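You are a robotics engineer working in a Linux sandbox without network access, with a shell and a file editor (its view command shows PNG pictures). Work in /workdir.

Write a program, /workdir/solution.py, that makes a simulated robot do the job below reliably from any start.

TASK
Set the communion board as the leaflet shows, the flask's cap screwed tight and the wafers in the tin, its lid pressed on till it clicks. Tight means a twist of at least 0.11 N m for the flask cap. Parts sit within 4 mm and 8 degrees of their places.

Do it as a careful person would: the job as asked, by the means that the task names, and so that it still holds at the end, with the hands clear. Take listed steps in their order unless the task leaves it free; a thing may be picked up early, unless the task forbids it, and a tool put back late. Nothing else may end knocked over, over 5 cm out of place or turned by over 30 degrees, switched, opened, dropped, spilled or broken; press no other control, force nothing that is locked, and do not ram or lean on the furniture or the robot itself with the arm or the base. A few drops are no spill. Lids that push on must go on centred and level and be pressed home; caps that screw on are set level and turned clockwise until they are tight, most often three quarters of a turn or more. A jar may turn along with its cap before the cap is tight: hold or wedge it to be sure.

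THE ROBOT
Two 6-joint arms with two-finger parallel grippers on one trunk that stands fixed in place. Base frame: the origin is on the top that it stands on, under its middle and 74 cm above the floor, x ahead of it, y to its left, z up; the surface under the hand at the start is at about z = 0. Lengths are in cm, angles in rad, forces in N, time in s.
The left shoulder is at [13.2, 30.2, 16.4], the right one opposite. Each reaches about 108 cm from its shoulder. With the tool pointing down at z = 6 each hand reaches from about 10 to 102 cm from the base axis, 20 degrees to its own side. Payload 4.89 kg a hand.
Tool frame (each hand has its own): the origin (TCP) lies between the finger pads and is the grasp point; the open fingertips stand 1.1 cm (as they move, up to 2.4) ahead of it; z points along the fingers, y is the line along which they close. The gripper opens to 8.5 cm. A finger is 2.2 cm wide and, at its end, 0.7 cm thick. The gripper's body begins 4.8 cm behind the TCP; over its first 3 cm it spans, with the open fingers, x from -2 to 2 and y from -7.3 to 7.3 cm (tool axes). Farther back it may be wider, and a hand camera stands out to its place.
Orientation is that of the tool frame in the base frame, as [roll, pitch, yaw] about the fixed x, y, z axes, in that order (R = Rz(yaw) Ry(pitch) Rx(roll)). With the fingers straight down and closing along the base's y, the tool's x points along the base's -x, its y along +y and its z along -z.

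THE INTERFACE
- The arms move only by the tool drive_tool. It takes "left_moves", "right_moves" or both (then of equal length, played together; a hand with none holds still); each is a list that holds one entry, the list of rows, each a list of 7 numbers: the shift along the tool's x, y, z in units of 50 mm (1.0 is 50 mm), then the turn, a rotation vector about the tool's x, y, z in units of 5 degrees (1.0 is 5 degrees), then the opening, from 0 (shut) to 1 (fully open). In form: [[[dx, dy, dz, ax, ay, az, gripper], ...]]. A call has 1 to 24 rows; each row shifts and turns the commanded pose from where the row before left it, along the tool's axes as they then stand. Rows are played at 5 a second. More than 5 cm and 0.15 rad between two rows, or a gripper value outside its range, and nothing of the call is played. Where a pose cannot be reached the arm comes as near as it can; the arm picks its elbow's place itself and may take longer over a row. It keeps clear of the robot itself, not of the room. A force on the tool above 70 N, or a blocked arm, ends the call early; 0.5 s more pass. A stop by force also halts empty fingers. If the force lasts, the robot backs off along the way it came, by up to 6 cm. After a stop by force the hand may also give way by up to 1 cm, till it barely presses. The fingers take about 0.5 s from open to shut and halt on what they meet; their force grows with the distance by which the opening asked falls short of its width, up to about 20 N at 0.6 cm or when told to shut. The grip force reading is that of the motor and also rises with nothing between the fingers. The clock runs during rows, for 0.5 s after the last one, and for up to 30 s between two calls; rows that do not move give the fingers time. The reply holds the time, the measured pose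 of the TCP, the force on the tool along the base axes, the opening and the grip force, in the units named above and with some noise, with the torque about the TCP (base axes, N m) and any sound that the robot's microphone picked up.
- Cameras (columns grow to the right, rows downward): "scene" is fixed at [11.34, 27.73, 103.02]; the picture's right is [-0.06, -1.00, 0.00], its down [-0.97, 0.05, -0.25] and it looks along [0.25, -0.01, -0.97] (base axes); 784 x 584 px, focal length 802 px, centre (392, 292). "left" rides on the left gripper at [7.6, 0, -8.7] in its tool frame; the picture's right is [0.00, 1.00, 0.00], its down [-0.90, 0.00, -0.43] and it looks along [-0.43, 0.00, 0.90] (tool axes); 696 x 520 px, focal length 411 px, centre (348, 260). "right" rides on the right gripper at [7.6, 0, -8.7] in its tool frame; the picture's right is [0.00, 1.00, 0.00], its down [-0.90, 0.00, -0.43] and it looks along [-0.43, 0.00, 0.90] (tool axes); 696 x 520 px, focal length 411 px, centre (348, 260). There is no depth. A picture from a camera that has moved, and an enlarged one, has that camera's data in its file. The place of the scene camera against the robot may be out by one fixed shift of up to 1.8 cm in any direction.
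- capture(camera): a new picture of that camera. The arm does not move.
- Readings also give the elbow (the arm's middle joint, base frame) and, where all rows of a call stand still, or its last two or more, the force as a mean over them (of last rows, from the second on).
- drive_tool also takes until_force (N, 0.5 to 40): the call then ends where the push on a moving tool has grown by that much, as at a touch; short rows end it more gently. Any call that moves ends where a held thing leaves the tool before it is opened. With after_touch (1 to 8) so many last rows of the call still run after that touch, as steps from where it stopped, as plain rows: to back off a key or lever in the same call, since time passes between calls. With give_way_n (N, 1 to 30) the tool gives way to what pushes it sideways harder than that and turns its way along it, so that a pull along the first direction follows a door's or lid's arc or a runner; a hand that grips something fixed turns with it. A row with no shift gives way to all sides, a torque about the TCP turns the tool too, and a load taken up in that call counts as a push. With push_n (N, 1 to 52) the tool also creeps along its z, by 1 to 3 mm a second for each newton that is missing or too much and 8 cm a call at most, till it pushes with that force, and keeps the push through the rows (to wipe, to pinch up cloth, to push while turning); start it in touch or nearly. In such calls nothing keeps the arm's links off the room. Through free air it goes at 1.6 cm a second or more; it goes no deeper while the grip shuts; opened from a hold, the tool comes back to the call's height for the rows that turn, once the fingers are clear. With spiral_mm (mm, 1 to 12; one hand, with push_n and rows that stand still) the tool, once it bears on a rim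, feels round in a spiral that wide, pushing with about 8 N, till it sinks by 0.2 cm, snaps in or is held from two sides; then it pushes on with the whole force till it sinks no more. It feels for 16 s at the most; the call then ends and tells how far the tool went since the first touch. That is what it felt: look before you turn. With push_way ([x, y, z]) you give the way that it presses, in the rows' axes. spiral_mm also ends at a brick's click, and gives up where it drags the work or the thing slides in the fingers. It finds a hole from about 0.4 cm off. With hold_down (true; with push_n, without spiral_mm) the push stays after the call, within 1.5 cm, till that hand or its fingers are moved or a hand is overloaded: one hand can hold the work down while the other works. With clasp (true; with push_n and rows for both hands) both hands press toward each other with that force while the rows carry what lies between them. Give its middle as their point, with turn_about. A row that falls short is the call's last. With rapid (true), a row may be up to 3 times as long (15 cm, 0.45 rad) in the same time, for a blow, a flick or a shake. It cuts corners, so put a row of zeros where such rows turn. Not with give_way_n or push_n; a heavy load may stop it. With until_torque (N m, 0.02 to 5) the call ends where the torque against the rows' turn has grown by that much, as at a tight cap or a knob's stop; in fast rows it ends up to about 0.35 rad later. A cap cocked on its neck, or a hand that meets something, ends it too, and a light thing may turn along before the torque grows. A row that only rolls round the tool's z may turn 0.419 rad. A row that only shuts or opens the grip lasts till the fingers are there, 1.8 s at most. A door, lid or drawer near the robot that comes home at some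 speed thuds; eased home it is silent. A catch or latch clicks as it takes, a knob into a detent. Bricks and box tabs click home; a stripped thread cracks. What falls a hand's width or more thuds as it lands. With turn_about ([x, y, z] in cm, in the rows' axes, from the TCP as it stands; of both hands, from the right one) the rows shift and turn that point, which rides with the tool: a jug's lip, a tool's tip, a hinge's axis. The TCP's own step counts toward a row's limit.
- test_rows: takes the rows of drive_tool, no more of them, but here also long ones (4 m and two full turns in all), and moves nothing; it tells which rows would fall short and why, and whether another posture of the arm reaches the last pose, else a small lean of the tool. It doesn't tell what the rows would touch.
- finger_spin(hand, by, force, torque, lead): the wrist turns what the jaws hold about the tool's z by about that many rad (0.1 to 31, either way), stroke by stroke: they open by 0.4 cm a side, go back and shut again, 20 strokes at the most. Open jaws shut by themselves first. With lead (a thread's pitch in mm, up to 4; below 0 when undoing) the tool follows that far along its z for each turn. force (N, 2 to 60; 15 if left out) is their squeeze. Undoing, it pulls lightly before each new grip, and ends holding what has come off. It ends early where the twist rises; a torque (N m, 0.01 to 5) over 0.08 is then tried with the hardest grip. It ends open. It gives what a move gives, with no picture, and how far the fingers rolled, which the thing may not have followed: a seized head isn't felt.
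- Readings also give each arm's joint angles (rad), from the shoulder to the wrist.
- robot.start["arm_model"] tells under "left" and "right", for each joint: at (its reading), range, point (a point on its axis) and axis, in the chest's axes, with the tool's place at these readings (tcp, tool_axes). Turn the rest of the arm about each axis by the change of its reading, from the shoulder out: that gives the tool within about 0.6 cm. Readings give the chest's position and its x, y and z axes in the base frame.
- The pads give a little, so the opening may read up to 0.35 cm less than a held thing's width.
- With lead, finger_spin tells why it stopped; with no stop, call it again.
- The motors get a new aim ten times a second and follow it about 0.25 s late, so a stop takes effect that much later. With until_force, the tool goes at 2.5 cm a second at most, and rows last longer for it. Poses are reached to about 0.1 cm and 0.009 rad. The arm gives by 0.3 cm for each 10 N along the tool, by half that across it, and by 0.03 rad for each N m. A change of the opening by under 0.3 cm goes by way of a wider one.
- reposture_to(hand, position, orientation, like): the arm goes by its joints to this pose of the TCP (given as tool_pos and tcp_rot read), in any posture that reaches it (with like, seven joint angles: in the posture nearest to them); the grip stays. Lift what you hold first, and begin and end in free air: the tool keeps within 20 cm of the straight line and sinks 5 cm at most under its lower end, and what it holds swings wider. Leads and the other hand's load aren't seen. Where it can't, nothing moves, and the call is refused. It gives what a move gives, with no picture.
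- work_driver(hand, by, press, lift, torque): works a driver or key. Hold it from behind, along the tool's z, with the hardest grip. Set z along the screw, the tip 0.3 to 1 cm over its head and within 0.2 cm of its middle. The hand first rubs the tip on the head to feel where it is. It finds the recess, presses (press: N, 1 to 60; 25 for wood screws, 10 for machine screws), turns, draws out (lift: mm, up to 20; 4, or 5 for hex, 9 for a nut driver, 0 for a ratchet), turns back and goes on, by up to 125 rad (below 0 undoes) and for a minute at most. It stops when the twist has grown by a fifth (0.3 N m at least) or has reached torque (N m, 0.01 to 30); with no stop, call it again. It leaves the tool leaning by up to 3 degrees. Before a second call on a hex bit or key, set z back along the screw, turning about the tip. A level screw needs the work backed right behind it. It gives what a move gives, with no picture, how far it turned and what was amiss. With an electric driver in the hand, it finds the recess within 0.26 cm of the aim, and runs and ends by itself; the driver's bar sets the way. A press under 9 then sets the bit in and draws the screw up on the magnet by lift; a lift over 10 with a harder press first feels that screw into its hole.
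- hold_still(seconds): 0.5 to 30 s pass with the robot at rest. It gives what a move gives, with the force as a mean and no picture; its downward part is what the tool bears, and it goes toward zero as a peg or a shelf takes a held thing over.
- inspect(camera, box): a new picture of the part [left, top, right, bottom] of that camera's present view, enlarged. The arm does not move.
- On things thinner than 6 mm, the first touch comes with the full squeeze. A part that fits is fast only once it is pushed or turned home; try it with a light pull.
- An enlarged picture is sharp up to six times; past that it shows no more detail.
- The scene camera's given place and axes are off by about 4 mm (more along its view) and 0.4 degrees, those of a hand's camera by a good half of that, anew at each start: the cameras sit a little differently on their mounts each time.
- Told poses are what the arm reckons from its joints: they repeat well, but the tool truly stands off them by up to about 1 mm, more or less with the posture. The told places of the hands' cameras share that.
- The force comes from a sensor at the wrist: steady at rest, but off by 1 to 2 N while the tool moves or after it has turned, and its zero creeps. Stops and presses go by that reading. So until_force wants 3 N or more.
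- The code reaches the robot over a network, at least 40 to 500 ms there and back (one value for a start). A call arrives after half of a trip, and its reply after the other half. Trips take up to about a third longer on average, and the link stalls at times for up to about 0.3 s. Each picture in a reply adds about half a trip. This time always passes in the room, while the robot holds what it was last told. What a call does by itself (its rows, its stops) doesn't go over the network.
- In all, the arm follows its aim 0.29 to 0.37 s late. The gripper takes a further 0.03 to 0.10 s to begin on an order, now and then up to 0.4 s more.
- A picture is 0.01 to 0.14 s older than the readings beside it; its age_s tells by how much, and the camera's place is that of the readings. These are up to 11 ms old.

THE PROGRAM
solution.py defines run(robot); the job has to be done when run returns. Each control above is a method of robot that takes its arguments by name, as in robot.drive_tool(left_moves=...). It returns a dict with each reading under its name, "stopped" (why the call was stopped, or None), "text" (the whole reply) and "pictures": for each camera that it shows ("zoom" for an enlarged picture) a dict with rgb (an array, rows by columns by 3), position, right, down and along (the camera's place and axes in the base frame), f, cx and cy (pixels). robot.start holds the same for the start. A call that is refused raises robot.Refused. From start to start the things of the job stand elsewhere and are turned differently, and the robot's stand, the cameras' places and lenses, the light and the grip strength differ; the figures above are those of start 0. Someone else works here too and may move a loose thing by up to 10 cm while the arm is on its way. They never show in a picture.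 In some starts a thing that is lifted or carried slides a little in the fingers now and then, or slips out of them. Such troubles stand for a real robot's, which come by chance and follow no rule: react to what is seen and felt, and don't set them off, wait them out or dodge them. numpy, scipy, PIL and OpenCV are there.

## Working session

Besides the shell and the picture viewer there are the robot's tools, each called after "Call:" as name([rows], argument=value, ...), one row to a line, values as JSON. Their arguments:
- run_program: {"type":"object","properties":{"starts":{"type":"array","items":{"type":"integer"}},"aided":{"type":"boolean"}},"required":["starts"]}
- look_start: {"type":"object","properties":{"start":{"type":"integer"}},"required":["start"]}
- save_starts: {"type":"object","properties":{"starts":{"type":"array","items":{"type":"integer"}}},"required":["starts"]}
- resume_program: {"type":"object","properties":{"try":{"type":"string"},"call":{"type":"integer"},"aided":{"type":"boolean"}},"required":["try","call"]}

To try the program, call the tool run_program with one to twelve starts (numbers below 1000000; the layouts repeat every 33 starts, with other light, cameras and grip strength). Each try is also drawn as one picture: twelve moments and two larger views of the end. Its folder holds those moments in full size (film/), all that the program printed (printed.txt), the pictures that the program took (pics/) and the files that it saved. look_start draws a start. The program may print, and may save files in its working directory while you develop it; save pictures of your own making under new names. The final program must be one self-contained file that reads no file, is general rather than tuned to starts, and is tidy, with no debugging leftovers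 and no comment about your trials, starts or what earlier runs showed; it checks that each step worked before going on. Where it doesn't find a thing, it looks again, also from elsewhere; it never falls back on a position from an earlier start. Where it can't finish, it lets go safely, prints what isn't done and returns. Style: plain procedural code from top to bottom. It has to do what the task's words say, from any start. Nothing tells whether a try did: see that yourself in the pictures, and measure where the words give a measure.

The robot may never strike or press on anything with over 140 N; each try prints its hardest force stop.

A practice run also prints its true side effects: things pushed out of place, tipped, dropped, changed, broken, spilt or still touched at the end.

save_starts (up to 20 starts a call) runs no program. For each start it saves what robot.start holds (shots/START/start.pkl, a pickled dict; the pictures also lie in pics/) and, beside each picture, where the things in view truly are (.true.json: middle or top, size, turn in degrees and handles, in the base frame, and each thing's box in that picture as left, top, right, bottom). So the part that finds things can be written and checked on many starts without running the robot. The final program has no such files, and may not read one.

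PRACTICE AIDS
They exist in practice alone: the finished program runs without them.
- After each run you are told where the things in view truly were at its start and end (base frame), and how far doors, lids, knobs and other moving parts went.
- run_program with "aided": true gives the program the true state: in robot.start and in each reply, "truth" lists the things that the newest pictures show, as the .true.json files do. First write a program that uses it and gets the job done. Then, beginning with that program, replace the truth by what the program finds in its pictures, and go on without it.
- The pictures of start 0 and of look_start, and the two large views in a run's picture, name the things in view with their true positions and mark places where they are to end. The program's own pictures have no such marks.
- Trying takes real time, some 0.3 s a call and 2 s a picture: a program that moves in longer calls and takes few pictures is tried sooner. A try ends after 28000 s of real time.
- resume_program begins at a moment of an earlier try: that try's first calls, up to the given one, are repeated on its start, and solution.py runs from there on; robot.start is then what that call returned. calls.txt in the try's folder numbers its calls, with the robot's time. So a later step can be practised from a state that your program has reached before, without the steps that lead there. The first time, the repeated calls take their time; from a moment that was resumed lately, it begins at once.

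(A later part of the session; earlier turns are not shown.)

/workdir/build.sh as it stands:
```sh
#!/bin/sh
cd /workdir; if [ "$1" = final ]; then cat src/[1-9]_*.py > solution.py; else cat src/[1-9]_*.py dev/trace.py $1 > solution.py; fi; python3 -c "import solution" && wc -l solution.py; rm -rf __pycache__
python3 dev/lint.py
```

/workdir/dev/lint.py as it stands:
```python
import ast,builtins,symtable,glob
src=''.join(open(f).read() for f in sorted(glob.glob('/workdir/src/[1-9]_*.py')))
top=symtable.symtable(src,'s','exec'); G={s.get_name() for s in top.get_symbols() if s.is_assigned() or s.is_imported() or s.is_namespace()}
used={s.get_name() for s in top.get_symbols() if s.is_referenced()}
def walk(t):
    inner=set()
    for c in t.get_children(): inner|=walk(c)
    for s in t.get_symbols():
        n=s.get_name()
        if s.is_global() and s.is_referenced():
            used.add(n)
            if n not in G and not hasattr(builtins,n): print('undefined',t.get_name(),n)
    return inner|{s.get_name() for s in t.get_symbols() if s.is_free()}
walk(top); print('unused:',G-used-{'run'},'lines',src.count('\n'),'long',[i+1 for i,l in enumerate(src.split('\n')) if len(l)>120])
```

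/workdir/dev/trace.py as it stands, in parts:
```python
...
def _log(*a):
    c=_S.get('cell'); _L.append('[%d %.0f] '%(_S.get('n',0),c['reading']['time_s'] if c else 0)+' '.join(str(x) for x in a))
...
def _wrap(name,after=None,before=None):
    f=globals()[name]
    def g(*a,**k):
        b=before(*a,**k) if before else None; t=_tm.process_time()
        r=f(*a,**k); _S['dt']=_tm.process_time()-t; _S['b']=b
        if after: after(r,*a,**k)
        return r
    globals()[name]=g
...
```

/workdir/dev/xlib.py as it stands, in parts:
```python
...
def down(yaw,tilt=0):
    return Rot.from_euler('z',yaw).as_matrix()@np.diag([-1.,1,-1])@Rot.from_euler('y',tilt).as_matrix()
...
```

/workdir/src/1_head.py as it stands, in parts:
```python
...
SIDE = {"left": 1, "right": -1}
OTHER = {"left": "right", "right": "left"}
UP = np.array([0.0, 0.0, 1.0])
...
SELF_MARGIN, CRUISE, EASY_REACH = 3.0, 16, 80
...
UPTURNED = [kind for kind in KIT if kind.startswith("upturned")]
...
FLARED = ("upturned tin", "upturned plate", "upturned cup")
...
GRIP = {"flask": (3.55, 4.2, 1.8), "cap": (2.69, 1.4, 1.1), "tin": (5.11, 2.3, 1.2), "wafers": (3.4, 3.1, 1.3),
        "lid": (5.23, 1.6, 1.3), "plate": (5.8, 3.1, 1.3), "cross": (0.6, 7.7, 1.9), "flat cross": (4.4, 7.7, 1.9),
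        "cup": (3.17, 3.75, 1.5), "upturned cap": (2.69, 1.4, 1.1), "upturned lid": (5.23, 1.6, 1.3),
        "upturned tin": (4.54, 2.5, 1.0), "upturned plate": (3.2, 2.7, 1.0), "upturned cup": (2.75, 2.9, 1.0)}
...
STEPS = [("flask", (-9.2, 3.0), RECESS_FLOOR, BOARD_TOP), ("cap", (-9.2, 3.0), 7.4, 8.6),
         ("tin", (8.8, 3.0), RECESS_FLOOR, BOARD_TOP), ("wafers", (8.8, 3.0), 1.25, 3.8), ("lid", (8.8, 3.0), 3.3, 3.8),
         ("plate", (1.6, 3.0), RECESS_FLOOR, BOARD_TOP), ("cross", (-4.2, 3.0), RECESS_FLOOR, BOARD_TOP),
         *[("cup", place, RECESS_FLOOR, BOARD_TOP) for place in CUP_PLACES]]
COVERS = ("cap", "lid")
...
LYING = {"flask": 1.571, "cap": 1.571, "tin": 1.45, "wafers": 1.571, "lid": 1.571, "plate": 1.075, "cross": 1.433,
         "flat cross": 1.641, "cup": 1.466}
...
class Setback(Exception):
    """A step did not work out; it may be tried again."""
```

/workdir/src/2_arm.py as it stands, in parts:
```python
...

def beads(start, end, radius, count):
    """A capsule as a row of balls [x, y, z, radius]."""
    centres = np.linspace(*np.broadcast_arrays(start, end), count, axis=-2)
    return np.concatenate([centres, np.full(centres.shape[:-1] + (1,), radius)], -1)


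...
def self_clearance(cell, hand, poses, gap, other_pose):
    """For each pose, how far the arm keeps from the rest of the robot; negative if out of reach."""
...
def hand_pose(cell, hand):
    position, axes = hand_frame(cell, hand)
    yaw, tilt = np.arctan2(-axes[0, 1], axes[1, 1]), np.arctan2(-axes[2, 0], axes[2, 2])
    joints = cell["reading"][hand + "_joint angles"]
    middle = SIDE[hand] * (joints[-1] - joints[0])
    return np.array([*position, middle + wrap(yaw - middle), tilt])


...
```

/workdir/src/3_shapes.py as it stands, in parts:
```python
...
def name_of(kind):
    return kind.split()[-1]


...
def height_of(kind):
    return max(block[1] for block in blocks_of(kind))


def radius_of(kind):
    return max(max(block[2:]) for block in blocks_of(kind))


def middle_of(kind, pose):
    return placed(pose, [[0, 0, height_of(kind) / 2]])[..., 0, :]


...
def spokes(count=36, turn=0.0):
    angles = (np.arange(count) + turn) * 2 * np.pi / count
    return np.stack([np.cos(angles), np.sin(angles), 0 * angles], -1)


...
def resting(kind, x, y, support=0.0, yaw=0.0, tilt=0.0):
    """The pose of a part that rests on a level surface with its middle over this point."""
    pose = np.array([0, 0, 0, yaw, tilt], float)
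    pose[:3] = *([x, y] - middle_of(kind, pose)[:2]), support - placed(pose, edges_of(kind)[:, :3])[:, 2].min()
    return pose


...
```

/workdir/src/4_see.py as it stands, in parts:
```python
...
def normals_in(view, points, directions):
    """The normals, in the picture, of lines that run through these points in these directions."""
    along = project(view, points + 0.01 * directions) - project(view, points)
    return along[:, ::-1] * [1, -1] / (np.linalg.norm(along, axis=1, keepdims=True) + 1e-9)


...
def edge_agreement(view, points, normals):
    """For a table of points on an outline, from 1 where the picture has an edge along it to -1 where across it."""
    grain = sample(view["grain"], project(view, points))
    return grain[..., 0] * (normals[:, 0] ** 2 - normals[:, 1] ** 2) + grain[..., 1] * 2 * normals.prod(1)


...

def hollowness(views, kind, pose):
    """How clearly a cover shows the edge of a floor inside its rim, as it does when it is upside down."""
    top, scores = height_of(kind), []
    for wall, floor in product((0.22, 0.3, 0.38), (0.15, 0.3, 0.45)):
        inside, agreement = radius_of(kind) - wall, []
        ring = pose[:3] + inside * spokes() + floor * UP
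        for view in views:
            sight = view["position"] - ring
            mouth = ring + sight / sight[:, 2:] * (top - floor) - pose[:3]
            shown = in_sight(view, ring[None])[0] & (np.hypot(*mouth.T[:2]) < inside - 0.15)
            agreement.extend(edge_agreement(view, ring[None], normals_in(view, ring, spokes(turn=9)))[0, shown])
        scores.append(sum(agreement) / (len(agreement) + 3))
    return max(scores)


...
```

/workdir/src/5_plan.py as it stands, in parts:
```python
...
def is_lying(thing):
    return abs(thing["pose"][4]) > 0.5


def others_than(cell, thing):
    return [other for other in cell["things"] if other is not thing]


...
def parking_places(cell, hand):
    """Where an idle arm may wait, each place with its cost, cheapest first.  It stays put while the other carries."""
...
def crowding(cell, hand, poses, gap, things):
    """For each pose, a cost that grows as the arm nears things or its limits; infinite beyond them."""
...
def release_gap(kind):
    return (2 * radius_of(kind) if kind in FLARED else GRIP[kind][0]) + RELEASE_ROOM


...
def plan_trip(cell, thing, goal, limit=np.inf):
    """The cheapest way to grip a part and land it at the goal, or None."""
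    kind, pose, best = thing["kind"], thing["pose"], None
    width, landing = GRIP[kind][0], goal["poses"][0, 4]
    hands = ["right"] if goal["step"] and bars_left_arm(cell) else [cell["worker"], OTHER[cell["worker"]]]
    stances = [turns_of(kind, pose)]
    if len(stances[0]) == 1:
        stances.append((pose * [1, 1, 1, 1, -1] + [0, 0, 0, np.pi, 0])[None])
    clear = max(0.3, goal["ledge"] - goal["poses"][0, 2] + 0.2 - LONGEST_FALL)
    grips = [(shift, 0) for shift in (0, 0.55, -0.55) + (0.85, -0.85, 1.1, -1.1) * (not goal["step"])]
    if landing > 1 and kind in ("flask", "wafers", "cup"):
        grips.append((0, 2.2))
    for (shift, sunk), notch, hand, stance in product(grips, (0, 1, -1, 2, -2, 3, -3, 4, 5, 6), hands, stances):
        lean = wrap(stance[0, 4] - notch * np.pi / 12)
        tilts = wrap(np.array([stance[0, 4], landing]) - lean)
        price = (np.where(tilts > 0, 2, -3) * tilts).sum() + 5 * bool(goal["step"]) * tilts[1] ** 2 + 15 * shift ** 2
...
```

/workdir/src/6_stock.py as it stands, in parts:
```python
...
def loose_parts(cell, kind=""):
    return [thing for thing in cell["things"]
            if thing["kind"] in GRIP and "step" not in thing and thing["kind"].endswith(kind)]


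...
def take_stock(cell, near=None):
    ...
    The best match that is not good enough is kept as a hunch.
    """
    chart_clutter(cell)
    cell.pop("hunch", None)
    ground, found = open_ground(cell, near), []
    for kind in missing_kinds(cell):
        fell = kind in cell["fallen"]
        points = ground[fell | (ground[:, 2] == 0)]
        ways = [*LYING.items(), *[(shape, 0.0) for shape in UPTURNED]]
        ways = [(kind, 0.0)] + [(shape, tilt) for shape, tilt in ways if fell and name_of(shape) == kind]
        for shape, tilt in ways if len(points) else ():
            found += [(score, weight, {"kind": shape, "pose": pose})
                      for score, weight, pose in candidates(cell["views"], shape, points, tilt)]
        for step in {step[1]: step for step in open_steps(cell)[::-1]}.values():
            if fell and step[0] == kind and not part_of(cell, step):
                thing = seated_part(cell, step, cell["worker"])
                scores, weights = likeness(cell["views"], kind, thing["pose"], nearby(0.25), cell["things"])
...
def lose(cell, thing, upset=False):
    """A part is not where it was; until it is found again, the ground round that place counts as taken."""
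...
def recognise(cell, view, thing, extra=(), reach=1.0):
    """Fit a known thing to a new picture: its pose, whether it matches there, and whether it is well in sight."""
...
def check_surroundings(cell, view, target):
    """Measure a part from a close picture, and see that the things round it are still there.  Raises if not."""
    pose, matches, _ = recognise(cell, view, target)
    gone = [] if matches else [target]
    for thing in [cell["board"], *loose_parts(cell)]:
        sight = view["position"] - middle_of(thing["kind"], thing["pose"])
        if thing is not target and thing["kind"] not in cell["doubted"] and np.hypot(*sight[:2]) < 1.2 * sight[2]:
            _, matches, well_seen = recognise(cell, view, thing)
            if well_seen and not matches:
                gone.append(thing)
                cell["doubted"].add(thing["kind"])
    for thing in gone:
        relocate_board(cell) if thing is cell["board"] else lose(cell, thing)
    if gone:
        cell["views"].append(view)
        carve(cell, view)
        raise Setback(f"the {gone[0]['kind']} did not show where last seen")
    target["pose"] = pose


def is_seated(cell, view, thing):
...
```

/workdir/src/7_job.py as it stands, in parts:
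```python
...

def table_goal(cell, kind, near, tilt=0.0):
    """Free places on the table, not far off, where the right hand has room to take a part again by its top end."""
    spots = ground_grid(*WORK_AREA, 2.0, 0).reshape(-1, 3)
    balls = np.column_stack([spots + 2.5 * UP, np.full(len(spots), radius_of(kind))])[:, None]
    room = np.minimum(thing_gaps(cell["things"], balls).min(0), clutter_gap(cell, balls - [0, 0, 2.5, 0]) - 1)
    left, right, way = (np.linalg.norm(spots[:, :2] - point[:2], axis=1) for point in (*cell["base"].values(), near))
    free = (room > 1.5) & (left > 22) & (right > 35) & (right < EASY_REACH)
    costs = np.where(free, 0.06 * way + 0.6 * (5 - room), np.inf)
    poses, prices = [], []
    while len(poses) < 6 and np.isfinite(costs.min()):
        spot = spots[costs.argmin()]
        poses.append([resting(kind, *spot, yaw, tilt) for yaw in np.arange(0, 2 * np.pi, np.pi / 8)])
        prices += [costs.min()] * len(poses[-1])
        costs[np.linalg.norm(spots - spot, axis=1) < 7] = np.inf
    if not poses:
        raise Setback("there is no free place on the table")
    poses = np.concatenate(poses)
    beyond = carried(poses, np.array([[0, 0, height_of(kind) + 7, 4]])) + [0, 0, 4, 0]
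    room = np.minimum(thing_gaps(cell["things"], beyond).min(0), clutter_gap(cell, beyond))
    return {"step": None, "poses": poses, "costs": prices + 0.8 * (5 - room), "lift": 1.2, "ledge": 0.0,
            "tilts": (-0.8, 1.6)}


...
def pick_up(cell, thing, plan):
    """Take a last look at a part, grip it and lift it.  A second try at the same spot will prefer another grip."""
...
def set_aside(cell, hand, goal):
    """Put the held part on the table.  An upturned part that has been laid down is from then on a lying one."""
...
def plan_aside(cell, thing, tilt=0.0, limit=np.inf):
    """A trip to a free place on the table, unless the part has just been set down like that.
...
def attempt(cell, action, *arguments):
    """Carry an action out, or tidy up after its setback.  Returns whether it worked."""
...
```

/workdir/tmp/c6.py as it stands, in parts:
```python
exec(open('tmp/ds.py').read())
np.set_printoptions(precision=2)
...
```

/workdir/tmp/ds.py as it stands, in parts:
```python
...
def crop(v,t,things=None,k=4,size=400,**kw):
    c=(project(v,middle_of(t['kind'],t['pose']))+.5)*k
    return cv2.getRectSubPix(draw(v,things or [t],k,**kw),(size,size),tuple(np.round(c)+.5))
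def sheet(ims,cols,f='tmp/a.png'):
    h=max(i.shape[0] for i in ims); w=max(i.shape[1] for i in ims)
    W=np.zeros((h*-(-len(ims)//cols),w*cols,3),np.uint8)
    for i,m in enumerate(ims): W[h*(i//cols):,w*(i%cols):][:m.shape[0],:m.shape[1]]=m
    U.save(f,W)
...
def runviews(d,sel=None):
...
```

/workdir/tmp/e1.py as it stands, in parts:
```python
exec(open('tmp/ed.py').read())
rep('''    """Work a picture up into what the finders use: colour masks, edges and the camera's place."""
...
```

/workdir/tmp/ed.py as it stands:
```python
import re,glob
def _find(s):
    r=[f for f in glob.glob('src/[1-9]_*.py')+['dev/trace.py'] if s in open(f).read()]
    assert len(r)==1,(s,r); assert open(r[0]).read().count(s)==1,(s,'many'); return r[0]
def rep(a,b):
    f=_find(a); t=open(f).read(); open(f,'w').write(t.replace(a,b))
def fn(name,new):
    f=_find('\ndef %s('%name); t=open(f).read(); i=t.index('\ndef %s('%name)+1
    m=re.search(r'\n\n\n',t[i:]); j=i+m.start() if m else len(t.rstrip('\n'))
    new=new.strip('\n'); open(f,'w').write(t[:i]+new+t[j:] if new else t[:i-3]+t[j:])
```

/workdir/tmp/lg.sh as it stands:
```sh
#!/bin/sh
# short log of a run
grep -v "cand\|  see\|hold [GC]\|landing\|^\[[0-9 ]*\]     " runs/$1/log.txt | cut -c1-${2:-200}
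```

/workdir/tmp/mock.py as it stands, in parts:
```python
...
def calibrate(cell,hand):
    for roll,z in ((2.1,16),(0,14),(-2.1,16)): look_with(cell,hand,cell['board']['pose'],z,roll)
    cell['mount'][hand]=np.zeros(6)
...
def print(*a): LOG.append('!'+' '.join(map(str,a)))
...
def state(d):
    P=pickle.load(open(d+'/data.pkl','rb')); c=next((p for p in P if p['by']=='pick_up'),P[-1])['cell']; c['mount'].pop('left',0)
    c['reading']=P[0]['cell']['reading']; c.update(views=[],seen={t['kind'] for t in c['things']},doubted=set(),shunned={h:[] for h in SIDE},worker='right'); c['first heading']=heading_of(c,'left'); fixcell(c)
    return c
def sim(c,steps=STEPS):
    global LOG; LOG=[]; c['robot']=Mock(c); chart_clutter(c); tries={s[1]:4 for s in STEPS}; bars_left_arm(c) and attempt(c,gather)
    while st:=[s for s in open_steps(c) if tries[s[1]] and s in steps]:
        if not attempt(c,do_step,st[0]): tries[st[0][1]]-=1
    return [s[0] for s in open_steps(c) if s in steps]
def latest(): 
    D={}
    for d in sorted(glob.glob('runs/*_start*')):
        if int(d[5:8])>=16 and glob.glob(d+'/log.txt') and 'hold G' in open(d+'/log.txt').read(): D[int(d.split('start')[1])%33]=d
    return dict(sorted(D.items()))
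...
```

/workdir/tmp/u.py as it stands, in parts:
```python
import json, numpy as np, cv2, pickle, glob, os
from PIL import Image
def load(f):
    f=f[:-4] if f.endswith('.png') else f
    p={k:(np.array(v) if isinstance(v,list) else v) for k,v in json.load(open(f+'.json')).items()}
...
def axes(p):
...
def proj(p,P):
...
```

View /workdir/tmp/a.png

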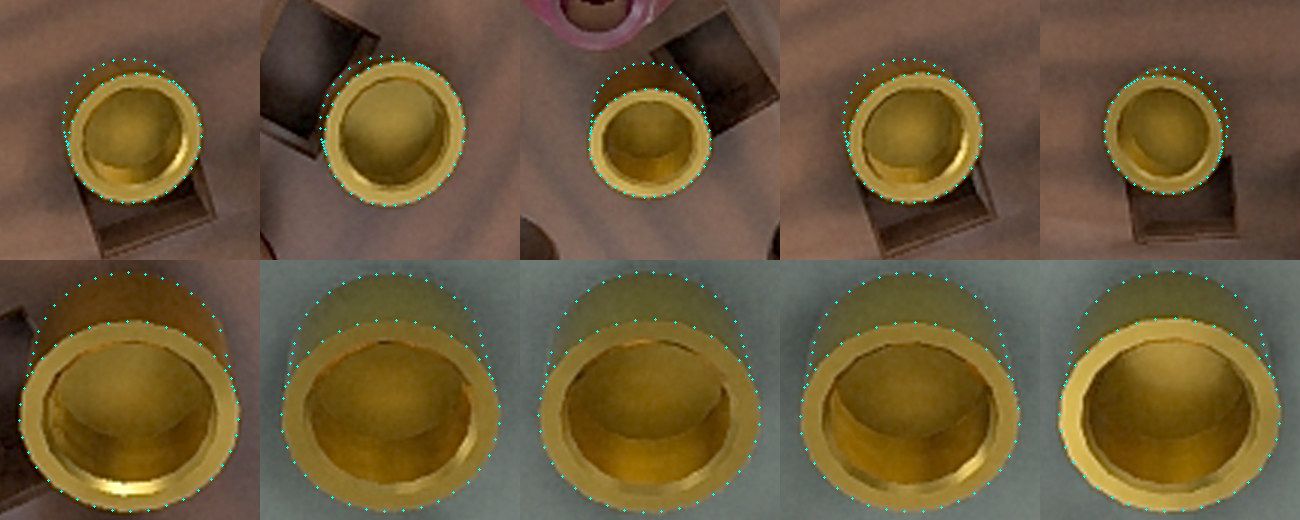

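```bash
cd /workdir && cat > tmp/c7.py <<'E'
exec(open('tmp/ds.py').read())
np.set_printoptions(precision=2)
R={}
for d in sorted(glob.glob('runs/04[235]_start*')):
    def sel(p):
        c=p['cell']
        return p['by']=='pick_up' and not c['load'] and any(t['kind'] in COVERS and 'step' not in t and np.linalg.norm(t['pose'][:2]-hand_pose(c,p['cam'])[:2])<1.8 for t in c['things'])
    for v in runviews(d,sel):
        c=v['cell']; t=min(c['things'],key=lambda t:np.linalg.norm(t['pose'][:2]-hand_pose(c,v['camera'])[:2])); k=t['kind']
        pose,m,_=recognise(c,v,t)
        if not m: continue
        row=[]
        for wall in (.25,.3,.35,.4):
            ring=pose[:3]+(radius_of(k)-wall)*spokes()+height_of(k)*UP
            a=edge_agreement(v,ring[None],normals_in(v,ring,spokes(turn=9)))[0]; row+=[np.median(a)]
        R.setdefault((k,'2048' in d and k=='cap' and v['call']>180),[]).append(row)
for k,r in R.items(): print(k,len(r)); print(np.percentile(r,[0,50,90,100],axis=0))
E
timeout 550 python3 tmp/c7.py
```

```text
('cap', False) 44
[[ 0.26  0.07 -0.03 -0.04]
 [ 0.52  0.19  0.04  0.02]
 [ 0.74  0.42  0.18  0.1 ]
 [ 0.85  0.65  0.53  0.38]]
('lid', False) 50
[[ 0.45  0.19  0.04 -0.03]
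 [ 0.69  0.35  0.11  0.03]
 [ 0.82  0.56  0.21  0.08]
 [ 0.9   0.68  0.35  0.18]]
('cap', True) 5
[[0.69 0.7  0.65 0.54]
 [0.84 0.75 0.68 0.74]
 [0.86 0.83 0.79 0.79]
 [0.87 0.87 0.84 0.79]]
```

```bash
cd /workdir && cat > tmp/e3.py <<'E'
exec(open('tmp/ed.py').read())
fn('hollowness','''def is_hollow(view, kind, pose):
    """Whether a close picture shows the inner edge of a rim on a cover's top, as when it is upside down."""
    ring = pose[:3] + (radius_of(kind) - 0.35) * spokes() + height_of(kind) * UP
    return np.percentile(edge_agreement(view, ring[None], normals_in(view, ring, spokes(turn=9))), 30) > 0.3
''')
rep('''[(shape, 0.0) for shape in UPTURNED]''','''[(shape, 0.0) for shape in FLARED]''')
rep('''    target["pose"] = pose

''','''    target["pose"], name = pose, name_of(target["kind"])
    if name in COVERS and name in cell["fallen"] and not is_lying(target):
        kind = f"upturned {name}" if is_hollow(view, name, pose) else name
        if kind != target["kind"]:
            target["kind"] = kind
            raise Setback(f"the {name} lies the other way up")

''')
E
python3 tmp/e3.py && cat > dev/h2.py <<'E'

def _flip(cell,kind):
    th=loose_parts(cell,kind)[0]
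    if not is_lying(th):
        plan=plan_aside(cell,th,LYING[kind]) or plan_aside(cell,th,-LYING[kind])
        if plan['hand'] not in cell['mount']: calibrate(cell,plan['hand'])
        pick_up(cell,th,plan); set_aside(cell,plan['hand'],plan['goal'])
        th=cell['things'][-1]; m=middle_of(kind,th['pose'])
        th.update(kind='upturned '+kind,pose=resting('upturned '+kind,*m[:2],0,th['pose'][3]+np.pi*(th['pose'][4]>0),1.571))
    plan=plan_aside(cell,th,0.0); _log('flip',plan and plan['pick'])
    if plan['hand'] not in cell['mount']: calibrate(cell,plan['hand'])
    pick_up(cell,th,plan); set_aside(cell,plan['hand'],plan['goal'])
    lose(cell,cell['things'][-1],True)
_sv=survey
def survey(cell):
    _sv(cell)
    for kind in ('cap','lid'):
        if loose_parts(cell,kind): attempt(cell,_flip,kind); attempt(cell,find_lost)
del STEPS[5:]
_mk=missing_kinds
_ALL=[s[0] for s in STEPS]+['plate','cross']+['cup']*4
def missing_kinds(cell):
    have = [name_of(thing["kind"]) for thing in [*cell["things"], *cell["load"].values()]]
    return [kind for kind in GRIP if have.count(kind) < _ALL.count(kind)]
def _hol(r,v,k,p):
    ring=p[:3]+(radius_of(k)-.35)*spokes()+height_of(k)*UP
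    _log('hollow',k,r,np.percentile(edge_agreement(v,ring[None],normals_in(v,ring,spokes(turn=9))),[10,30,50]))
_wrap('is_hollow',_hol)
E
./build.sh dev/h2.py && cat tmp/lying.py && cat > tmp/upt.py <<'E'
__name__='x'
exec(open('tmp/mock.py').read())
for s in (0,5,12,20):
  for kind in ('cap','lid'):
    c=state(latest()[s]); t=loose_parts(c,kind)[0]; t['kind']='upturned '+kind; t0=time.time()
    u=sim(c,STEPS[:2] if kind=='cap' else STEPS[:5]); say(s,kind,u,'%.0fs'%(time.time()-t0),*LOG)
E
timeout 500 python3 tmp/upt.py
```

```text
1945 solution.py
unused: set() lines 1857 long []
exec(open('tmp/ds.py').read())
from multiprocessing import Pool

def fringe(views,kind,pose):
    hits=np.zeros(3); n=0; hi=0; ni=0
    for view in views:
        if not in_sight(view,middle_of(kind,pose)[None,None])[0,0]: continue
        hull=cv2.convexHull(np.int32(project(view,placed(pose,edges_of(kind)[:,:3])).round()))
        scale=view['f']/np.linalg.norm(pose[:3]-view['position'])
        away=cv2.distanceTransform(cv2.fillConvexPoly(np.ones_like(view['table']),hull,0),cv2.DIST_L2,3)/scale
        ring=(away>.3)&(away<.9)&(view['range']>900)
        hits+=[(1-view[KIT[kind]['colour']][ring]).mean(),view['table'][ring].mean(),(view['table']|view['wood'])[ring].mean()]; n+=1
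    return hits/max(n,1)
CASES=[('029_start17',346,'cup',3,None),('029_start19',381,'cup',3,None),('032_start28',405,'cup',3,None),('032_start28',429,'cup',2,None),('033_start122',492,'cup',2,None),('040_start1034',400,'cup',2,None),
('041_start2034',496,'cup',5,(28.2,60.2)),('041_start2034',521,'cup',2,(28.2,60.2)),('041_start2034',545,'cup',13,(28.2,60.2)),('042_start2019',282,'plate',3,(40.2,42.6)),('042_start2019',282,'plate',6,(40.2,42.6)),
('042_start2020',516,'cup',3,(43.7,18.9)),('042_start2020',605,'cup',2,(11.3,12.4)),('042_start2020',627,'cup',4,(2.6,12.6)),('042_start2020',627,'cup',13,(2.6,12.6))]
def one(case):
    r,c,k,n,xy=case; d='runs/'+r
    P=pickle.load(open(d+'/data.pkl','rb')); Q=[p for p in P if p['call']>c][:n+1]
    V=runviews(d,lambda p:c<p['call']<=Q[n-1]['call']); cell=fixcell(dict(Q[n]['cell']))
    if xy is None: xy=[t['centre'][:2] for p in Q for t in p['truth'] if NAME.get(t['name'])==k and t['tilt']>5][-1]
    cell['things']=[t for t in Q[0]['cell']['things']]; chart_clutter(cell)
    near=np.array([*xy,0,0,0]) if n<5 and c!=521 else None
    t0=time.time(); s='%s %d n%d %s\n'%(r,c,n,xy)
    for sc,w,p in candidates(V,k,open_ground(cell,near),LYING[k])[:5]:
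        apart = thing_gaps(cell["things"], carried(p, np.pad(core_of(k), [(0, 0), (0, 1)]))).min()
        if apart<-.1 or w<.7: continue
        s+='   %s %.2f/%.1f raw %.2f %s fringe %s\n'%('T' if np.linalg.norm(middle_of(k,p)[:2]-xy)<1.5 else ' ',sc,w,likeness(V,k,p)[0][0],middle_of(k,p)[:2].round(),fringe(V,k,p).round(2))
    return s+'   %.0fs'%(time.time()-t0)
if __name__=='__main__':
    with Pool(2) as p:
        for s in p.imap(one,CASES): print(s)
0 cap [] 8s fla:r1 upt:r2A upt:r13A cap:r2A cap:l31A cap:l29A cap:l2 roll5.5
0 lid ['lid'] 15s fla:r1 cap:r1 roll5.5 tin:r3 waf:r3 upt:r6A lid:r2A cup:r2A !Setback: no hand can get at the lid. !Setback: search. !Setback: search. !Setback: search.
5 cap [] 6s fla:r1 upt:r1A upt:r12A cap:r3A cap:r13A cap:r1 roll5.5
5 lid ['lid'] 15s fla:r1 cap:r1 roll5.5 tin:r4 waf:r4 upt:r7A lid:r2A cup:r4A !Setback: no hand can get at the lid. !Setback: search. !Setback: search. !Setback: search.
12 cap [] 12s fla:r2 upt:r2A upt:l44A upt:l42A cap:l8A cro:l1A cup:l1A cap:l33A cap:l1 roll5.5
12 lid [] 16s fla:r2 cap:r1 roll5.5 tin:r5 waf:r6 upt:r8A lid:l12A lid:l9A lid:r5 !Setback: the left hand has no clear way to [-22.  63.  64.]. lid:r5
20 cap [] 8s fla:r1 upt:r2A upt:r14A cap:r5A cap:r31A cap:l5 cap:l2 roll5.5
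20 lid [] 11s fla:r1 cap:r2 roll5.5 tin:r3 waf:r3 upt:r7A lid:r2A lid:l9A lid:l6A lid:r4
```

```bash
cd /workdir && cat > tmp/upt2.py <<'E'
__name__='x'
exec(open('tmp/mock.py').read())
np.set_printoptions(precision=1)
_p2=plan_step
def plan_step(cell,step):
    for t in loose_parts(cell,step[0]):
        if is_lying(t):
            for h in SIDE:
                p=t['pose']; ps=np.array([[*middle_of(t['kind'],p)+[0,0,1.5],p[3]+a,s*np.sign(p[4])*n] for a,s in((0,1),(np.pi,-1)) for n in (.52,.785,1.05)])
                say('    ',h,crowding(cell,h,ps,6.8,others_than(cell,t)),self_clearance(cell,h,ps,6.8,parking_places(cell,OTHER[h])[0][1]))
    t,p=_p2(cell,step)
    if step[0]==kind: say(t['kind'],t['pose'],p['hand'],'%.0f'%p['cost'],p['pick'],p['hold'],'to tilt',p['goal']['poses'][0,4])
    return t,p
for s,kind in ((0,'lid'),(5,'lid'),(0,'cap')):
    c=state(latest()[s]); t=loose_parts(c,kind)[0]; t['kind']='upturned '+kind; t0=time.time()
    u=sim(c,STEPS[:2] if kind=='cap' else STEPS[:5]); say(s,kind,u)
E
timeout 500 python3 tmp/upt2.py
```

```text
upturned lid [30.8 36.5 -0.   0.   0. ] right 6 [30.4 36.   2.6  0.8 -0.5] [-0.8  0.  -2.6  0.   0.5] to tilt 1.5705926535897932
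     left [0.2 0.8 7.4 0.6 0.9 inf] [ 4.  -0.4 -2.9  3.8 -0.4 -2.9]
     right [0.5 5.5 inf 0.4 5.2 inf] [-4.5 -3.6 -4.  -4.5 -3.6 -4. ]
lid [10.6 18.6  2.6  3.9  1.6] right 2 [ 9.5 17.5  3.4  3.9  0. ] [-1.6  0.  -0.7  0.   1.6] to tilt 1.571
     left [inf inf inf inf inf inf] [-9. -9. -9. -9. -9. -9.]
     right [0.  0.  0.1 0.4 0.4 inf] [ 1.4 -4.7 -8.1  1.3 -4.7 -8.1]
cup [43.3 14.9 -0.   0.   0. ] right 2 [43.3 14.9  4.6  1.6  0. ] [-0.   0.  -4.6  0.   0. ] to tilt 0.0
     left [inf inf inf inf inf inf] [-9. -9. -9. -9. -9. -9.]
     right [0.  0.  0.1 0.4 0.4 inf] [ 1.4 -4.7 -8.1  1.3 -4.7 -8.1]
0 lid ['lid']
upturned lid [17.6 34.  -0.   0.  -0. ] right 7 [18.1 33.7  2.6  2.7 -0.5] [-0.8  0.  -2.6  0.   0.5] to tilt 1.5705926535897932
     left [inf 2.3 inf inf inf inf] [-9.   3.2  0.4 -9.   5.5  4.3]
     right [0.6 2.5 inf inf inf inf] [ 4.2  0.8 -1.9  4.2  0.8 -1.9]
lid [ 4.9 20.   2.6  3.1  1.6] right 2 [ 3.3 20.   3.4  3.1  0. ] [-1.6  0.  -0.7  0.   1.6] to tilt 1.571
     left [inf inf inf inf inf inf] [-9. -9. -9. -9. -9. -9.]
     right [0.  0.  0.2 3.4 3.4 inf] [ 3.6 -0.8 -2.4  3.5 -0.8 -9. ]
cup [44.8  5.   0.   0.   0. ] right 4 [44.7  5.2  4.6  2.1  0.3] [ 1.   0.  -4.5  0.  -0.3] to tilt 0.0
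     left [inf inf inf inf inf inf] [-9. -9. -9. -9. -9. -9.]
     right [0.2 0.2 0.4 3.6 3.6 inf] [ 3.6 -0.8 -2.4  3.5 -0.8 -9. ]
5 lid ['lid']
upturned cap [40.6 39.2 -0.   0.  -0. ] right 2 [40.6 39.2  2.7  1.3  0. ] [ 0.   0.  -2.7  0.  -0. ] to tilt 0.0
upturned cap [18.  20.   0.   2.7  0. ] right 13 [19.  19.9  2.9  3.  -0.3] [ 0.2  0.  -3.   0.   0.3] to tilt 1.5705926535897932
     left [0.2 0.2 6.3 3.5 3.5 inf] [ 5.5  3.6  0.6  5.5  3.6 -9. ]
     right [1.6 inf inf 1.3 inf inf] [ 5.5 -9.  -9.   5.5 -9.  -9. ]
cap [16.   0.8  1.3  4.7  1.6] right 2 [16.  -0.6  2.7  4.7  0. ] [-1.4  0.  -1.3  0.   1.6] to tilt 1.571
     left [0.4 2.8 inf 0.2 2.6 inf] [5.3 4.2 2.2 5.3 4.2 2.2]
     right [0.2 0.3 3.2 0.5 0.7 inf] [-0.4 -1.1  0.6 -0.4 -1.1  1.6]
cap [16.7  7.7  1.3  2.7  1.6] left 31 [14.   8.8  2.9  5.9 -0.3] [ 2.5  0.  -2.3  0.  -1.3] to tilt 0.0
     left [0.2 2.5 inf 0.5 2.8 inf] [5.3 4.2 2.2 5.3 4.2 2.2]
     right [0.3 0.4 3.3 0.3 0.5 inf] [-0.4 -1.1  0.6 -0.4 -1.1  1.6]
cap [16.7  7.7  1.3  2.7  1.6] left 29 [14.   8.8  2.9  5.9 -0.3] [ 2.5  0.  -2.3  0.  -1.3] to tilt 0.0
cap [ 4.  16.   0.  -0.4  0. ] left 2 [ 4.  16.   2.7  5.4  0. ] [ 0.   0.  -2.7  0.   0. ] to tilt 0.0
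0 cap []
```

```bash
cd /workdir && cat > tmp/e4.py <<'E'
exec(open('tmp/ed.py').read())
rep('''def table_goal(cell, kind, near, tilt=0.0):''','''def regrip_costs(cell, kind, poses):
    """For each pose of a lying part, how hard it is for either hand to come at its top end aslant."""
    slant = poses[:, 4] / (-2 if kind in UPTURNED else 2)
    grips, gap, costs = np.column_stack([middle_of(kind, poses) + 2 * UP, poses[:, 3], slant]), release_gap(kind), 15.0
    for hand, way in product(SIDE, (grips, mirrored(grips))):
        free = self_clearance(cell, hand, way, gap, parking_places(cell, OTHER[hand])[0][1]) > SELF_MARGIN + 0.5
        costs = np.minimum(costs, np.where(free, crowding(cell, hand, way, gap, cell["things"]), np.inf))
    return costs


def table_goal(cell, kind, near, tilt=0.0):''')
rep('''    """Free places on the table, not far off, where the right hand has room to take a part again by its top end."""''',
'''    """Free places on the table, not far off, where there is room to take a part again by its top end."""''')
rep('''    return {"step": None, "poses": poses, "costs": prices + 0.8 * (5 - room), "lift": 1.2, "ledge": 0.0,
            "tilts": (-0.8, 1.6)}''','''    costs = prices + 0.8 * (5 - room) + (regrip_costs(cell, kind, poses) if tilt else 0)
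    return {"step": None, "poses": poses, "costs": costs, "lift": 1.2, "ledge": 0.0, "tilts": (-0.8, 1.6)}''')
rep('''        stances.append((pose * [1, 1, 1, 1, -1] + [0, 0, 0, np.pi, 0])[None])''','''        stances.append(mirrored(pose)[None])''')
rep('''def beads(start, end, radius, count):''','''def mirrored(pose):
    """The same frame half a turn round its own z axis."""
    return pose * [1, 1, 1, 1, -1] + [0, 0, 0, np.pi, 0]


def beads(start, end, radius, count):''')
E
python3 tmp/e4.py && ./build.sh dev/h2.py && sed -i 's/(0,5,12,20)/(0,2,5,12,20,27)/' tmp/upt.py && timeout 550 python3 tmp/upt.py
```

```text
1960 solution.py
unused: set() lines 1872 long []
0 cap [] 10s fla:r1 upt:r2A upt:l14A upt:l11A cap:l2A cap:r17A cap:r1 roll5.5
0 lid [] 11s fla:r1 cap:r1 roll5.5 tin:r3 waf:r3 upt:r7A lid:r7A lid:l5 lid:l2
2 cap [] 9s fla:r1@0.3 upt:l15A upt:l13A cap:l4A cap:l28A cro:l3A cap:r3 roll5.5
2 lid [] 13s fla:r1@0.3 cap:l5A cap:l2A cap:l1 roll5.5 tin:l3 waf:r9@0.3 upt:l10A lid:l5A lid:l2
5 cap [] 8s fla:r1 upt:r1A upt:l14A upt:l11A cap:r3A cap:r21A cap:r1 roll5.5
5 lid [] 5s fla:r1 cap:r1 roll5.5 tin:r4 waf:r4 upt:r7A lid:r6A lid:r4
12 cap [] 10s fla:r2 upt:r2A upt:l59A upt:l57A cap:l11A cap:l34A cap:l1 roll5.5
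12 lid [] 15s fla:r2 cap:r1 roll5.5 tin:r5 waf:r6 upt:r8A lid:l12A lid:l9A lid:r5 !Setback: the left hand has no clear way to [-22.  63.  64.]. lid:r5
20 cap [] 7s fla:r1 upt:r2A upt:r29A cap:r6A cap:r14A cap:r1 roll5.5
20 lid [] 10s fla:r1 cap:r2 roll5.5 tin:r3 waf:r3 upt:r8A lid:r3A lid:l9A lid:l6A lid:r4Traceback (most recent call last):
  File "/workdir/tmp/upt.py", line 5, in <module>
    c=state(latest()[s]); t=loose_parts(c,kind)[0]; t['kind']='upturned '+kind; t0=time.time()
                            ~~~~~~~~~~~~~~~~~~~^^^
IndexError: list index out of range
```

Call:
run_program(starts=[2046,2051,2052], aided=true)

```text
start 2046: the program ran to its end; ended at 816 s after 534 calls; force stops 0; side effects: none; picture: runs/046_start2046/film.png
truly, at the start (base frame, cm): communion board middle [30.6, 14.3, 1.2], turned -90.0 degrees; communion cup middle [40.6, 32.3, 1.9], turned 28.0 degrees; communion cup middle [43.1, 15.0, 1.9], turned 11.0 degrees; communion cup middle [43.1, 25.2, 1.9], turned 177.0 degrees; communion cup middle [48.5, 9.3, 1.9], turned -108.0 degrees; juice flask middle [18.3, 16.6, 3.9], turned 123.0 degrees; bread tin middle [10.0, 24.3, 1.5], turned 25.0 degrees; wafer pack middle [48.6, 23.7, 1.7], turned 170.0 degrees; footed plate middle [39.6, 53.4, 1.7], turned 134.0 degrees; brass cross middle [42.5, 45.8, 5.3], turned 171.0 degrees; flask cap middle [40.4, 39.2, 0.8], turned -156.0 degrees; tin lid middle [30.7, 36.4, 0.9], turned 15.0 degrees; ink cartridge middle [41.5, -7.2, 5.0], turned -90.0 degrees; ink cartridge middle [41.5, -12.8, 5.0], turned -90.0 degrees; cartridge block middle [41.5, -10.0, 1.4], turned -90.0 degrees; filling stand middle [29.0, -9.0, 1.9], turned -90.0 degrees
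truly, at the end (base frame, cm): communion board middle [30.6, 14.3, 1.2], turned -90.0 degrees; communion cup middle [40.6, 32.3, 1.9], turned 28.0 degrees; communion cup middle [43.1, 15.0, 1.9], turned 11.0 degrees; communion cup middle [43.1, 25.2, 1.9], turned 177.0 degrees; communion cup middle [48.5, 9.3, 1.9], turned -108.0 degrees; juice flask middle [33.5, 23.6, 4.7], turned 158.0 degrees; bread tin middle [33.7, 5.6, 2.3], turned -127.0 degrees; footed plate middle [39.6, 53.4, 1.7], turned 134.0 degrees; brass cross middle [42.5, 45.8, 5.3], turned 171.0 degrees; flask cap middle [33.5, 23.6, 8.2], turned 41.0 degrees; tin lid middle [33.7, 5.6, 4.1], turned 180.0 degrees
Setback: a short move was stopped.
Setback: the lid did not go into place.
Setback: the lid lies the other way up.
Setback: the lid showed a little off the place last seen.
The board is set.

start 2051: the program crashed; ended at 56 s after 31 calls; force stops 0; side effects: none; picture: runs/046_start2051/film.png
truly, at the start (base frame, cm): communion board middle [28.8, 14.3, 1.2], turned -88.0 degrees; communion cup middle [45.9, 28.8, 1.9], turned -22.0 degrees; communion cup middle [39.6, 24.1, 1.9], turned -159.0 degrees; communion cup middle [42.2, 18.6, 1.9], turned -81.0 degrees; communion cup middle [44.6, 5.1, 1.9], turned 171.0 degrees; juice flask middle [14.5, 23.1, 3.9], turned -3.0 degrees; bread tin middle [31.5, 49.8, 1.5], turned 0.0 degrees; wafer pack middle [34.9, 42.9, 1.7], turned 172.0 degrees; footed plate middle [42.5, 52.6, 1.7], turned -28.0 degrees; brass cross middle [31.9, 36.3, 5.3], turned 117.0 degrees; flask cap middle [25.7, 35.3, 0.8], turned -150.0 degrees; tin lid middle [17.5, 34.1, 0.9], turned 4.0 degrees; ink cartridge middle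 [41.5, -7.2, 5.0], turned -90.0 degrees; bible stand leaflet middle [45.4, 81.0, 13.3], turned -90.0 degrees; notched side middle [24.1, 88.0, 7.6], turned -90.0 degrees; communion leaflet middle [61.9, 25.5, 13.3], turned -90.0 degrees
truly, at the end (base frame, cm): communion board middle [28.8, 14.3, 1.2], turned -88.0 degrees; communion cup middle [45.9, 28.8, 1.9], turned -22.0 degrees; communion cup middle [39.6, 24.1, 1.9], turned -159.0 degrees; communion cup middle [42.2, 18.6, 1.9], turned -81.0 degrees; communion cup middle [44.6, 5.1, 1.9], turned 171.0 degrees; juice flask middle [14.5, 23.1, 3.9], turned -3.0 degrees; bread tin middle [31.5, 49.8, 1.5], turned 0.0 degrees; wafer pack middle [34.9, 42.9, 1.7], turned 172.0 degrees; footed plate middle [42.5, 52.6, 1.7], turned -28.0 degrees; brass cross middle [31.9, 36.3, 5.3], turned 117.0 degrees; flask cap middle [25.7, 35.3, 0.8], turned -150.0 degrees; tin lid middle [17.5, 34.1, 0.9], turned 4.0 degrees; ink cartridge middle [41.5, -7.2, 5.0], turned -90.0 degrees; filling stand middle [29.0, -9.0, 1.9], turned -90.0 degrees; cartridge block middle [41.5, -10.0, 1.4], turned -90.0 degrees; communion leaflet middle [61.9, 25.5, 13.3], turned -90.0 degrees
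Traceback (most recent call last):
  File "solution.py", line 1929, in run
    try: _run(_R(robot))
         ~~~~^^^^^^^^^^^
  File "solution.py", line 1855, in run
    if not any(attempt(cell, survey) for _ in range(3)):
           ~~~^^^^^^^^^^^^^^^^^^^^^^^^^^^^^^^^^^^^^^^^^
  File "solution.py", line 1855, in <genexpr>
    if not any(attempt(cell, survey) for _ in range(3)):
               ~~~~~~~^^^^^^^^^^^^^^
  File "solution.py", line 1905, in g
    r=f(*a,**k); _S['dt']=_tm.process_time()-t; _S['b']=b
  File "solution.py", line 1830, in attempt
    action(cell, *arguments)
    ~~~~~~^^^^^^^^^^^^^^^^^^
  File "solution.py", line 1950, in survey
    if loose_parts(cell,kind): attempt(cell,_flip,kind); attempt(cell,find_lost)
                               ~~~~~~~^^^^^^^^^^^^^^^^^
  File "solution.py", line 1905, in g
    r=f(*a,**k); _S['dt']=_tm.process_time()-t; _S['b']=b
  File "solution.py", line 1830, in attempt
    action(cell, *arguments)
    ~~~~~~^^^^^^^^^^^^^^^^^^
  File "solution.py", line 1938, in _flip
    if plan['hand'] not in cell['mount']: calibrate(cell,plan['hand'])
       ~~~~^^^^^^^^
TypeError: 'NoneType' object is not subscriptable

start 2052: the program ran to its end; ended at 940 s after 498 calls; force stops 0; side effects: none; picture: runs/046_start2052/film.png
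truly, at the start (base frame, cm): communion board middle [30.0, 19.5, 1.2], turned -90.0 degrees; communion cup middle [22.1, 36.0, 1.9], turned 78.0 degrees; communion cup middle [37.3, 37.9, 1.9], turned 58.0 degrees; communion cup middle [41.9, 5.7, 1.9], turned 109.0 degrees; communion cup middle [43.7, 11.5, 1.9], turned 40.0 degrees; juice flask middle [43.9, 18.3, 3.9], turned 74.0 degrees; bread tin middle [29.1, 40.7, 1.5], turned 44.0 degrees; wafer pack middle [35.2, 48.3, 1.7], turned 66.0 degrees; footed plate middle [43.7, 48.2, 1.7], turned -82.0 degrees; brass cross middle [48.2, 29.3, 5.3], turned 88.0 degrees; flask cap middle [16.4, 18.3, 0.8], turned 7.0 degrees; tin lid middle [42.0, 27.7, 0.9], turned -126.0 degrees; ink cartridge middle [41.5, -2.2, 5.0], turned -90.0 degrees; ink cartridge middle [41.5, -7.8, 5.0], turned -90.0 degrees; cartridge block middle [41.5, -5.0, 1.4], turned -90.0 degrees; marker leaflet middle [61.9, -13.0, 13.3], turned -90.0 degrees
truly, at the end (base frame, cm): communion board middle [30.0, 19.5, 1.2], turned -90.0 degrees; communion cup middle [22.1, 36.0, 1.9], turned 78.0 degrees; communion cup middle [37.3, 37.9, 1.9], turned 58.0 degrees; communion cup middle [41.9, 5.7, 1.9], turned 109.0 degrees; communion cup middle [43.7, 11.5, 1.9], turned 40.0 degrees; juice flask middle [33.1, 28.7, 4.7], turned 3.0 degrees; bread tin middle [32.9, 10.7, 2.3], turned 0.0 degrees; footed plate middle [43.7, 48.2, 1.7], turned -82.0 degrees; brass cross middle [48.2, 29.3, 5.3], turned 88.0 degrees; flask cap middle [33.1, 28.7, 8.2], turned -88.0 degrees; tin lid middle [32.9, 10.7, 4.1], turned 54.0 degrees
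Setback: the upturned cap did not show where last seen.
Setback: the upturned lid showed a little off the place last seen.
Setback: the fingers met something on the way down to the cap.
The board is set.
```

```bash
cd /workdir && ./build.sh >/dev/null; for s in 2046 2052; do sh tmp/lg.sh 046_start$s 140 | grep -v "route\|calib\|== do_step\|flask\|plan.* tin\|plan.*wafers"; done; cat > tmp/c8.py <<'E'
exec(open('tmp/ds.py').read())
ims=[]
for d in ('runs/046_start2046','runs/046_start2052'):
    def sel(p):
        c=p['cell']
        return p['by']=='pick_up' and not c['load'] and any(name_of(t['kind'])=='lid' and 'step' not in t and np.linalg.norm(middle_of(t['kind'],t['pose'])[:2]-hand_pose(c,p['cam'])[:2])<3 for t in c['things'])
    for v in runviews(d,sel):
        c=v['cell']; t=loose_parts(c,'lid')[0]; t['pose']=recognise(c,v,t)[0]
        im=crop(v,t,k=2,size=300,mask=False); T=[u for u in v['truth'] if u['name']=='tin lid']
        cv2.putText(im,'%d %s'%(v['call'],T and T[0]['tilt']),(5,20),0,.7,(255,255,255),2); ims.append(im)
sheet(ims,5)
E
python3 tmp/c8.py
```

```text
[0 0] == survey
[35 52] stock 9.6s 10 views lid[30.72 36.48 -0.   -0.    0.  ] wafers[48.67 23.81 -0.    0.05 -0.  ] cap[40.45 39.24 -0.   -0.01  0.  ] plat
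[35 52] == _flip cap
[75 126] !! SETBACK a short move was stopped
[95 157] == find_lost
[95 157] == _flip lid
[124 197] flip [13.48  9.3   3.79  5.1  -0.52]
[155 244] == find_lost
[162 256] stock 0.7s 2 views lid[14.   -2.02  0.    0.03 -0.  ] missing []
[190 294] plan 0.1s cap[ 4.04 18.07  0.   -3.53  0.  ] right cost 3.3 pick [ 4.04 18.07  2.69  1.71  0.  ] park 2.88 
[267 419] twist True
[323 495] plan 0.1s lid[14.   -2.02  0.    0.03 -0.  ] right cost 2.2 pick [14.   -2.02  2.34  2.39  0.  ] park 2.88 
[327 506] hollow lid False [-0.01  0.21  0.74]
[353 536]   hold B lid [0.15 0.   0.   0.   0.  ] 0.77 gap 5.24
[371 570]   hold B lid [ 0.1   0.    0.    0.   -0.06] 0.78 gap 5.24
[389 603]   hold B lid [-0.05 -0.   -0.    0.    0.  ] 0.77 gap 5.24
[406 634]   hold B lid [ 0.  0. -0.  0.  0.] 0.77 gap 5.24
[406 634] !! SETBACK the lid did not go into place
[424 660] plan 0.1s lid[16.07 14.07  0.   -1.57  0.  ] right cost 1.8 pick [16.07 14.07  2.34  1.31  0.  ] park 2.88 
[427 664] hollow lid True [-0.04  0.55  0.76]
[427 664] !! SETBACK the lid lies the other way up
[427 664] plan 1.3s upturned lid[16.15 14.36 -0.   -1.57  0.  ] right cost 6.3 pick [15.35 14.82  2.52 -0.52 -0.79] park 2.88 ASIDE
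[433 673] hollow lid True [0.08 0.37 0.52]
[457 702] plan 0.6s lid[16.09  3.13  2.62  1.57  1.57] right cost 5.5 pick [16.09  5.75  3.21  1.57  1.05] park 2.88 ASIDE
[461 712] !! SETBACK the lid showed a little off the place last seen
[464 717] plan 0.7s lid[15.38  3.02  2.62  1.58  1.57] right cost 4.9 pick [15.36  5.64  3.21  1.58  1.05] park 2.88 ASIDE
[491 753] plan 0.1s lid[15.93 16.    0.    3.14  0.  ] right cost 2.1 pick [15.93 16.    2.34  9.16  0.  ] park 2.88 
[494 757] hollow lid False [-0.01  0.08  0.18]
[528 803] == check_board
[534 816] peak MB 323 cpu 53 limits (-1, -1) (-1, -1)
[0 0] == survey
[34 67] stock 9.2s 10 views lid[42.06 27.65 -0.    0.03  0.  ] cap[16.47 18.28 -0.   -0.    0.  ] plate[43.81 48.13  0.    0.01 -0.  ] wafer
[34 67] == _flip cap
[64 126] flip [16.02 -4.14  2.89  7.86 -0.26]
[67 133] !! SETBACK the upturned cap did not show where last seen
[70 138] == find_lost
[73 143] stock 0.1s 3 views missing ['cap']
[77 152] stock 0.3s 4 views cap[18.18 -1.21  1.35  4.72  1.57] missing []
[77 152] == _flip lid
[105 204] flip [ 6.71 15.47  3.79  6.68 -0.52]
[125 253] !! SETBACK the upturned lid showed a little off the place last seen
[128 258] == find_lost
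[155 305] plan 1.1s cap[18.18 -1.21  1.35  4.72  1.57] left cost 3.1 pick [18.19 -2.61  2.69  4.72 -0.  ] park 0.00 ASIDE
[182 352] plan 0.3s cap[15.98 14.79  1.35 -1.57  1.57] left cost 12.3 pick [15.96 11.9   2.32 -1.57  1.31] park 0.00 ASIDE
[189 364] !! SETBACK the fingers met something on the way down to the cap
[196 377] stock 0.6s 2 views cap[16.03 13.22  1.35  1.56  1.57] missing []
[196 377] plan 0.9s cap[16.03 13.22  1.35  1.56  1.57] left cost 1.6 pick [16.05 14.62  2.69  1.56  0.  ] park 0.00 ASIDE
[224 429] plan 0.7s cap[16.03  6.85  1.35 -1.57  1.57] right cost 21.9 pick [16.01  4.15  2.89  1.57 -0.26] park 2.88 ASIDE
[255 487] plan 0.1s cap[16.06 -1.98  0.    1.57  0.  ] right cost 1.1 pick [16.06 -1.98  2.69  7.07  0.  ] park 2.88 
[259 494] hollow cap False [-0.03  0.02  0.05]
[341 662] twist True
[400 759] plan 1.3s upturned lid[ 8.6  17.01  2.62  3.54  1.57] right cost 3.5 pick [ 7.31 16.46  3.34  6.68  0.26] park 2.88 ASIDE
[425 803] plan 0.7s lid[13.98  7.11  2.62  1.57  1.57] right cost 5.7 pick [13.98  9.63  3.54  1.57  0.79] park 2.88 ASIDE
[452 848] plan 0.1s lid[ 3.97 14.04  0.    3.53  0.  ] left cost 3.8 pick [ 3.97 14.04  2.34  5.1   0.  ] park 0.00 
[492 923] == check_board
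[498 940] peak MB 287 cpu 47 limits (-1, -1) (-1, -1)
```

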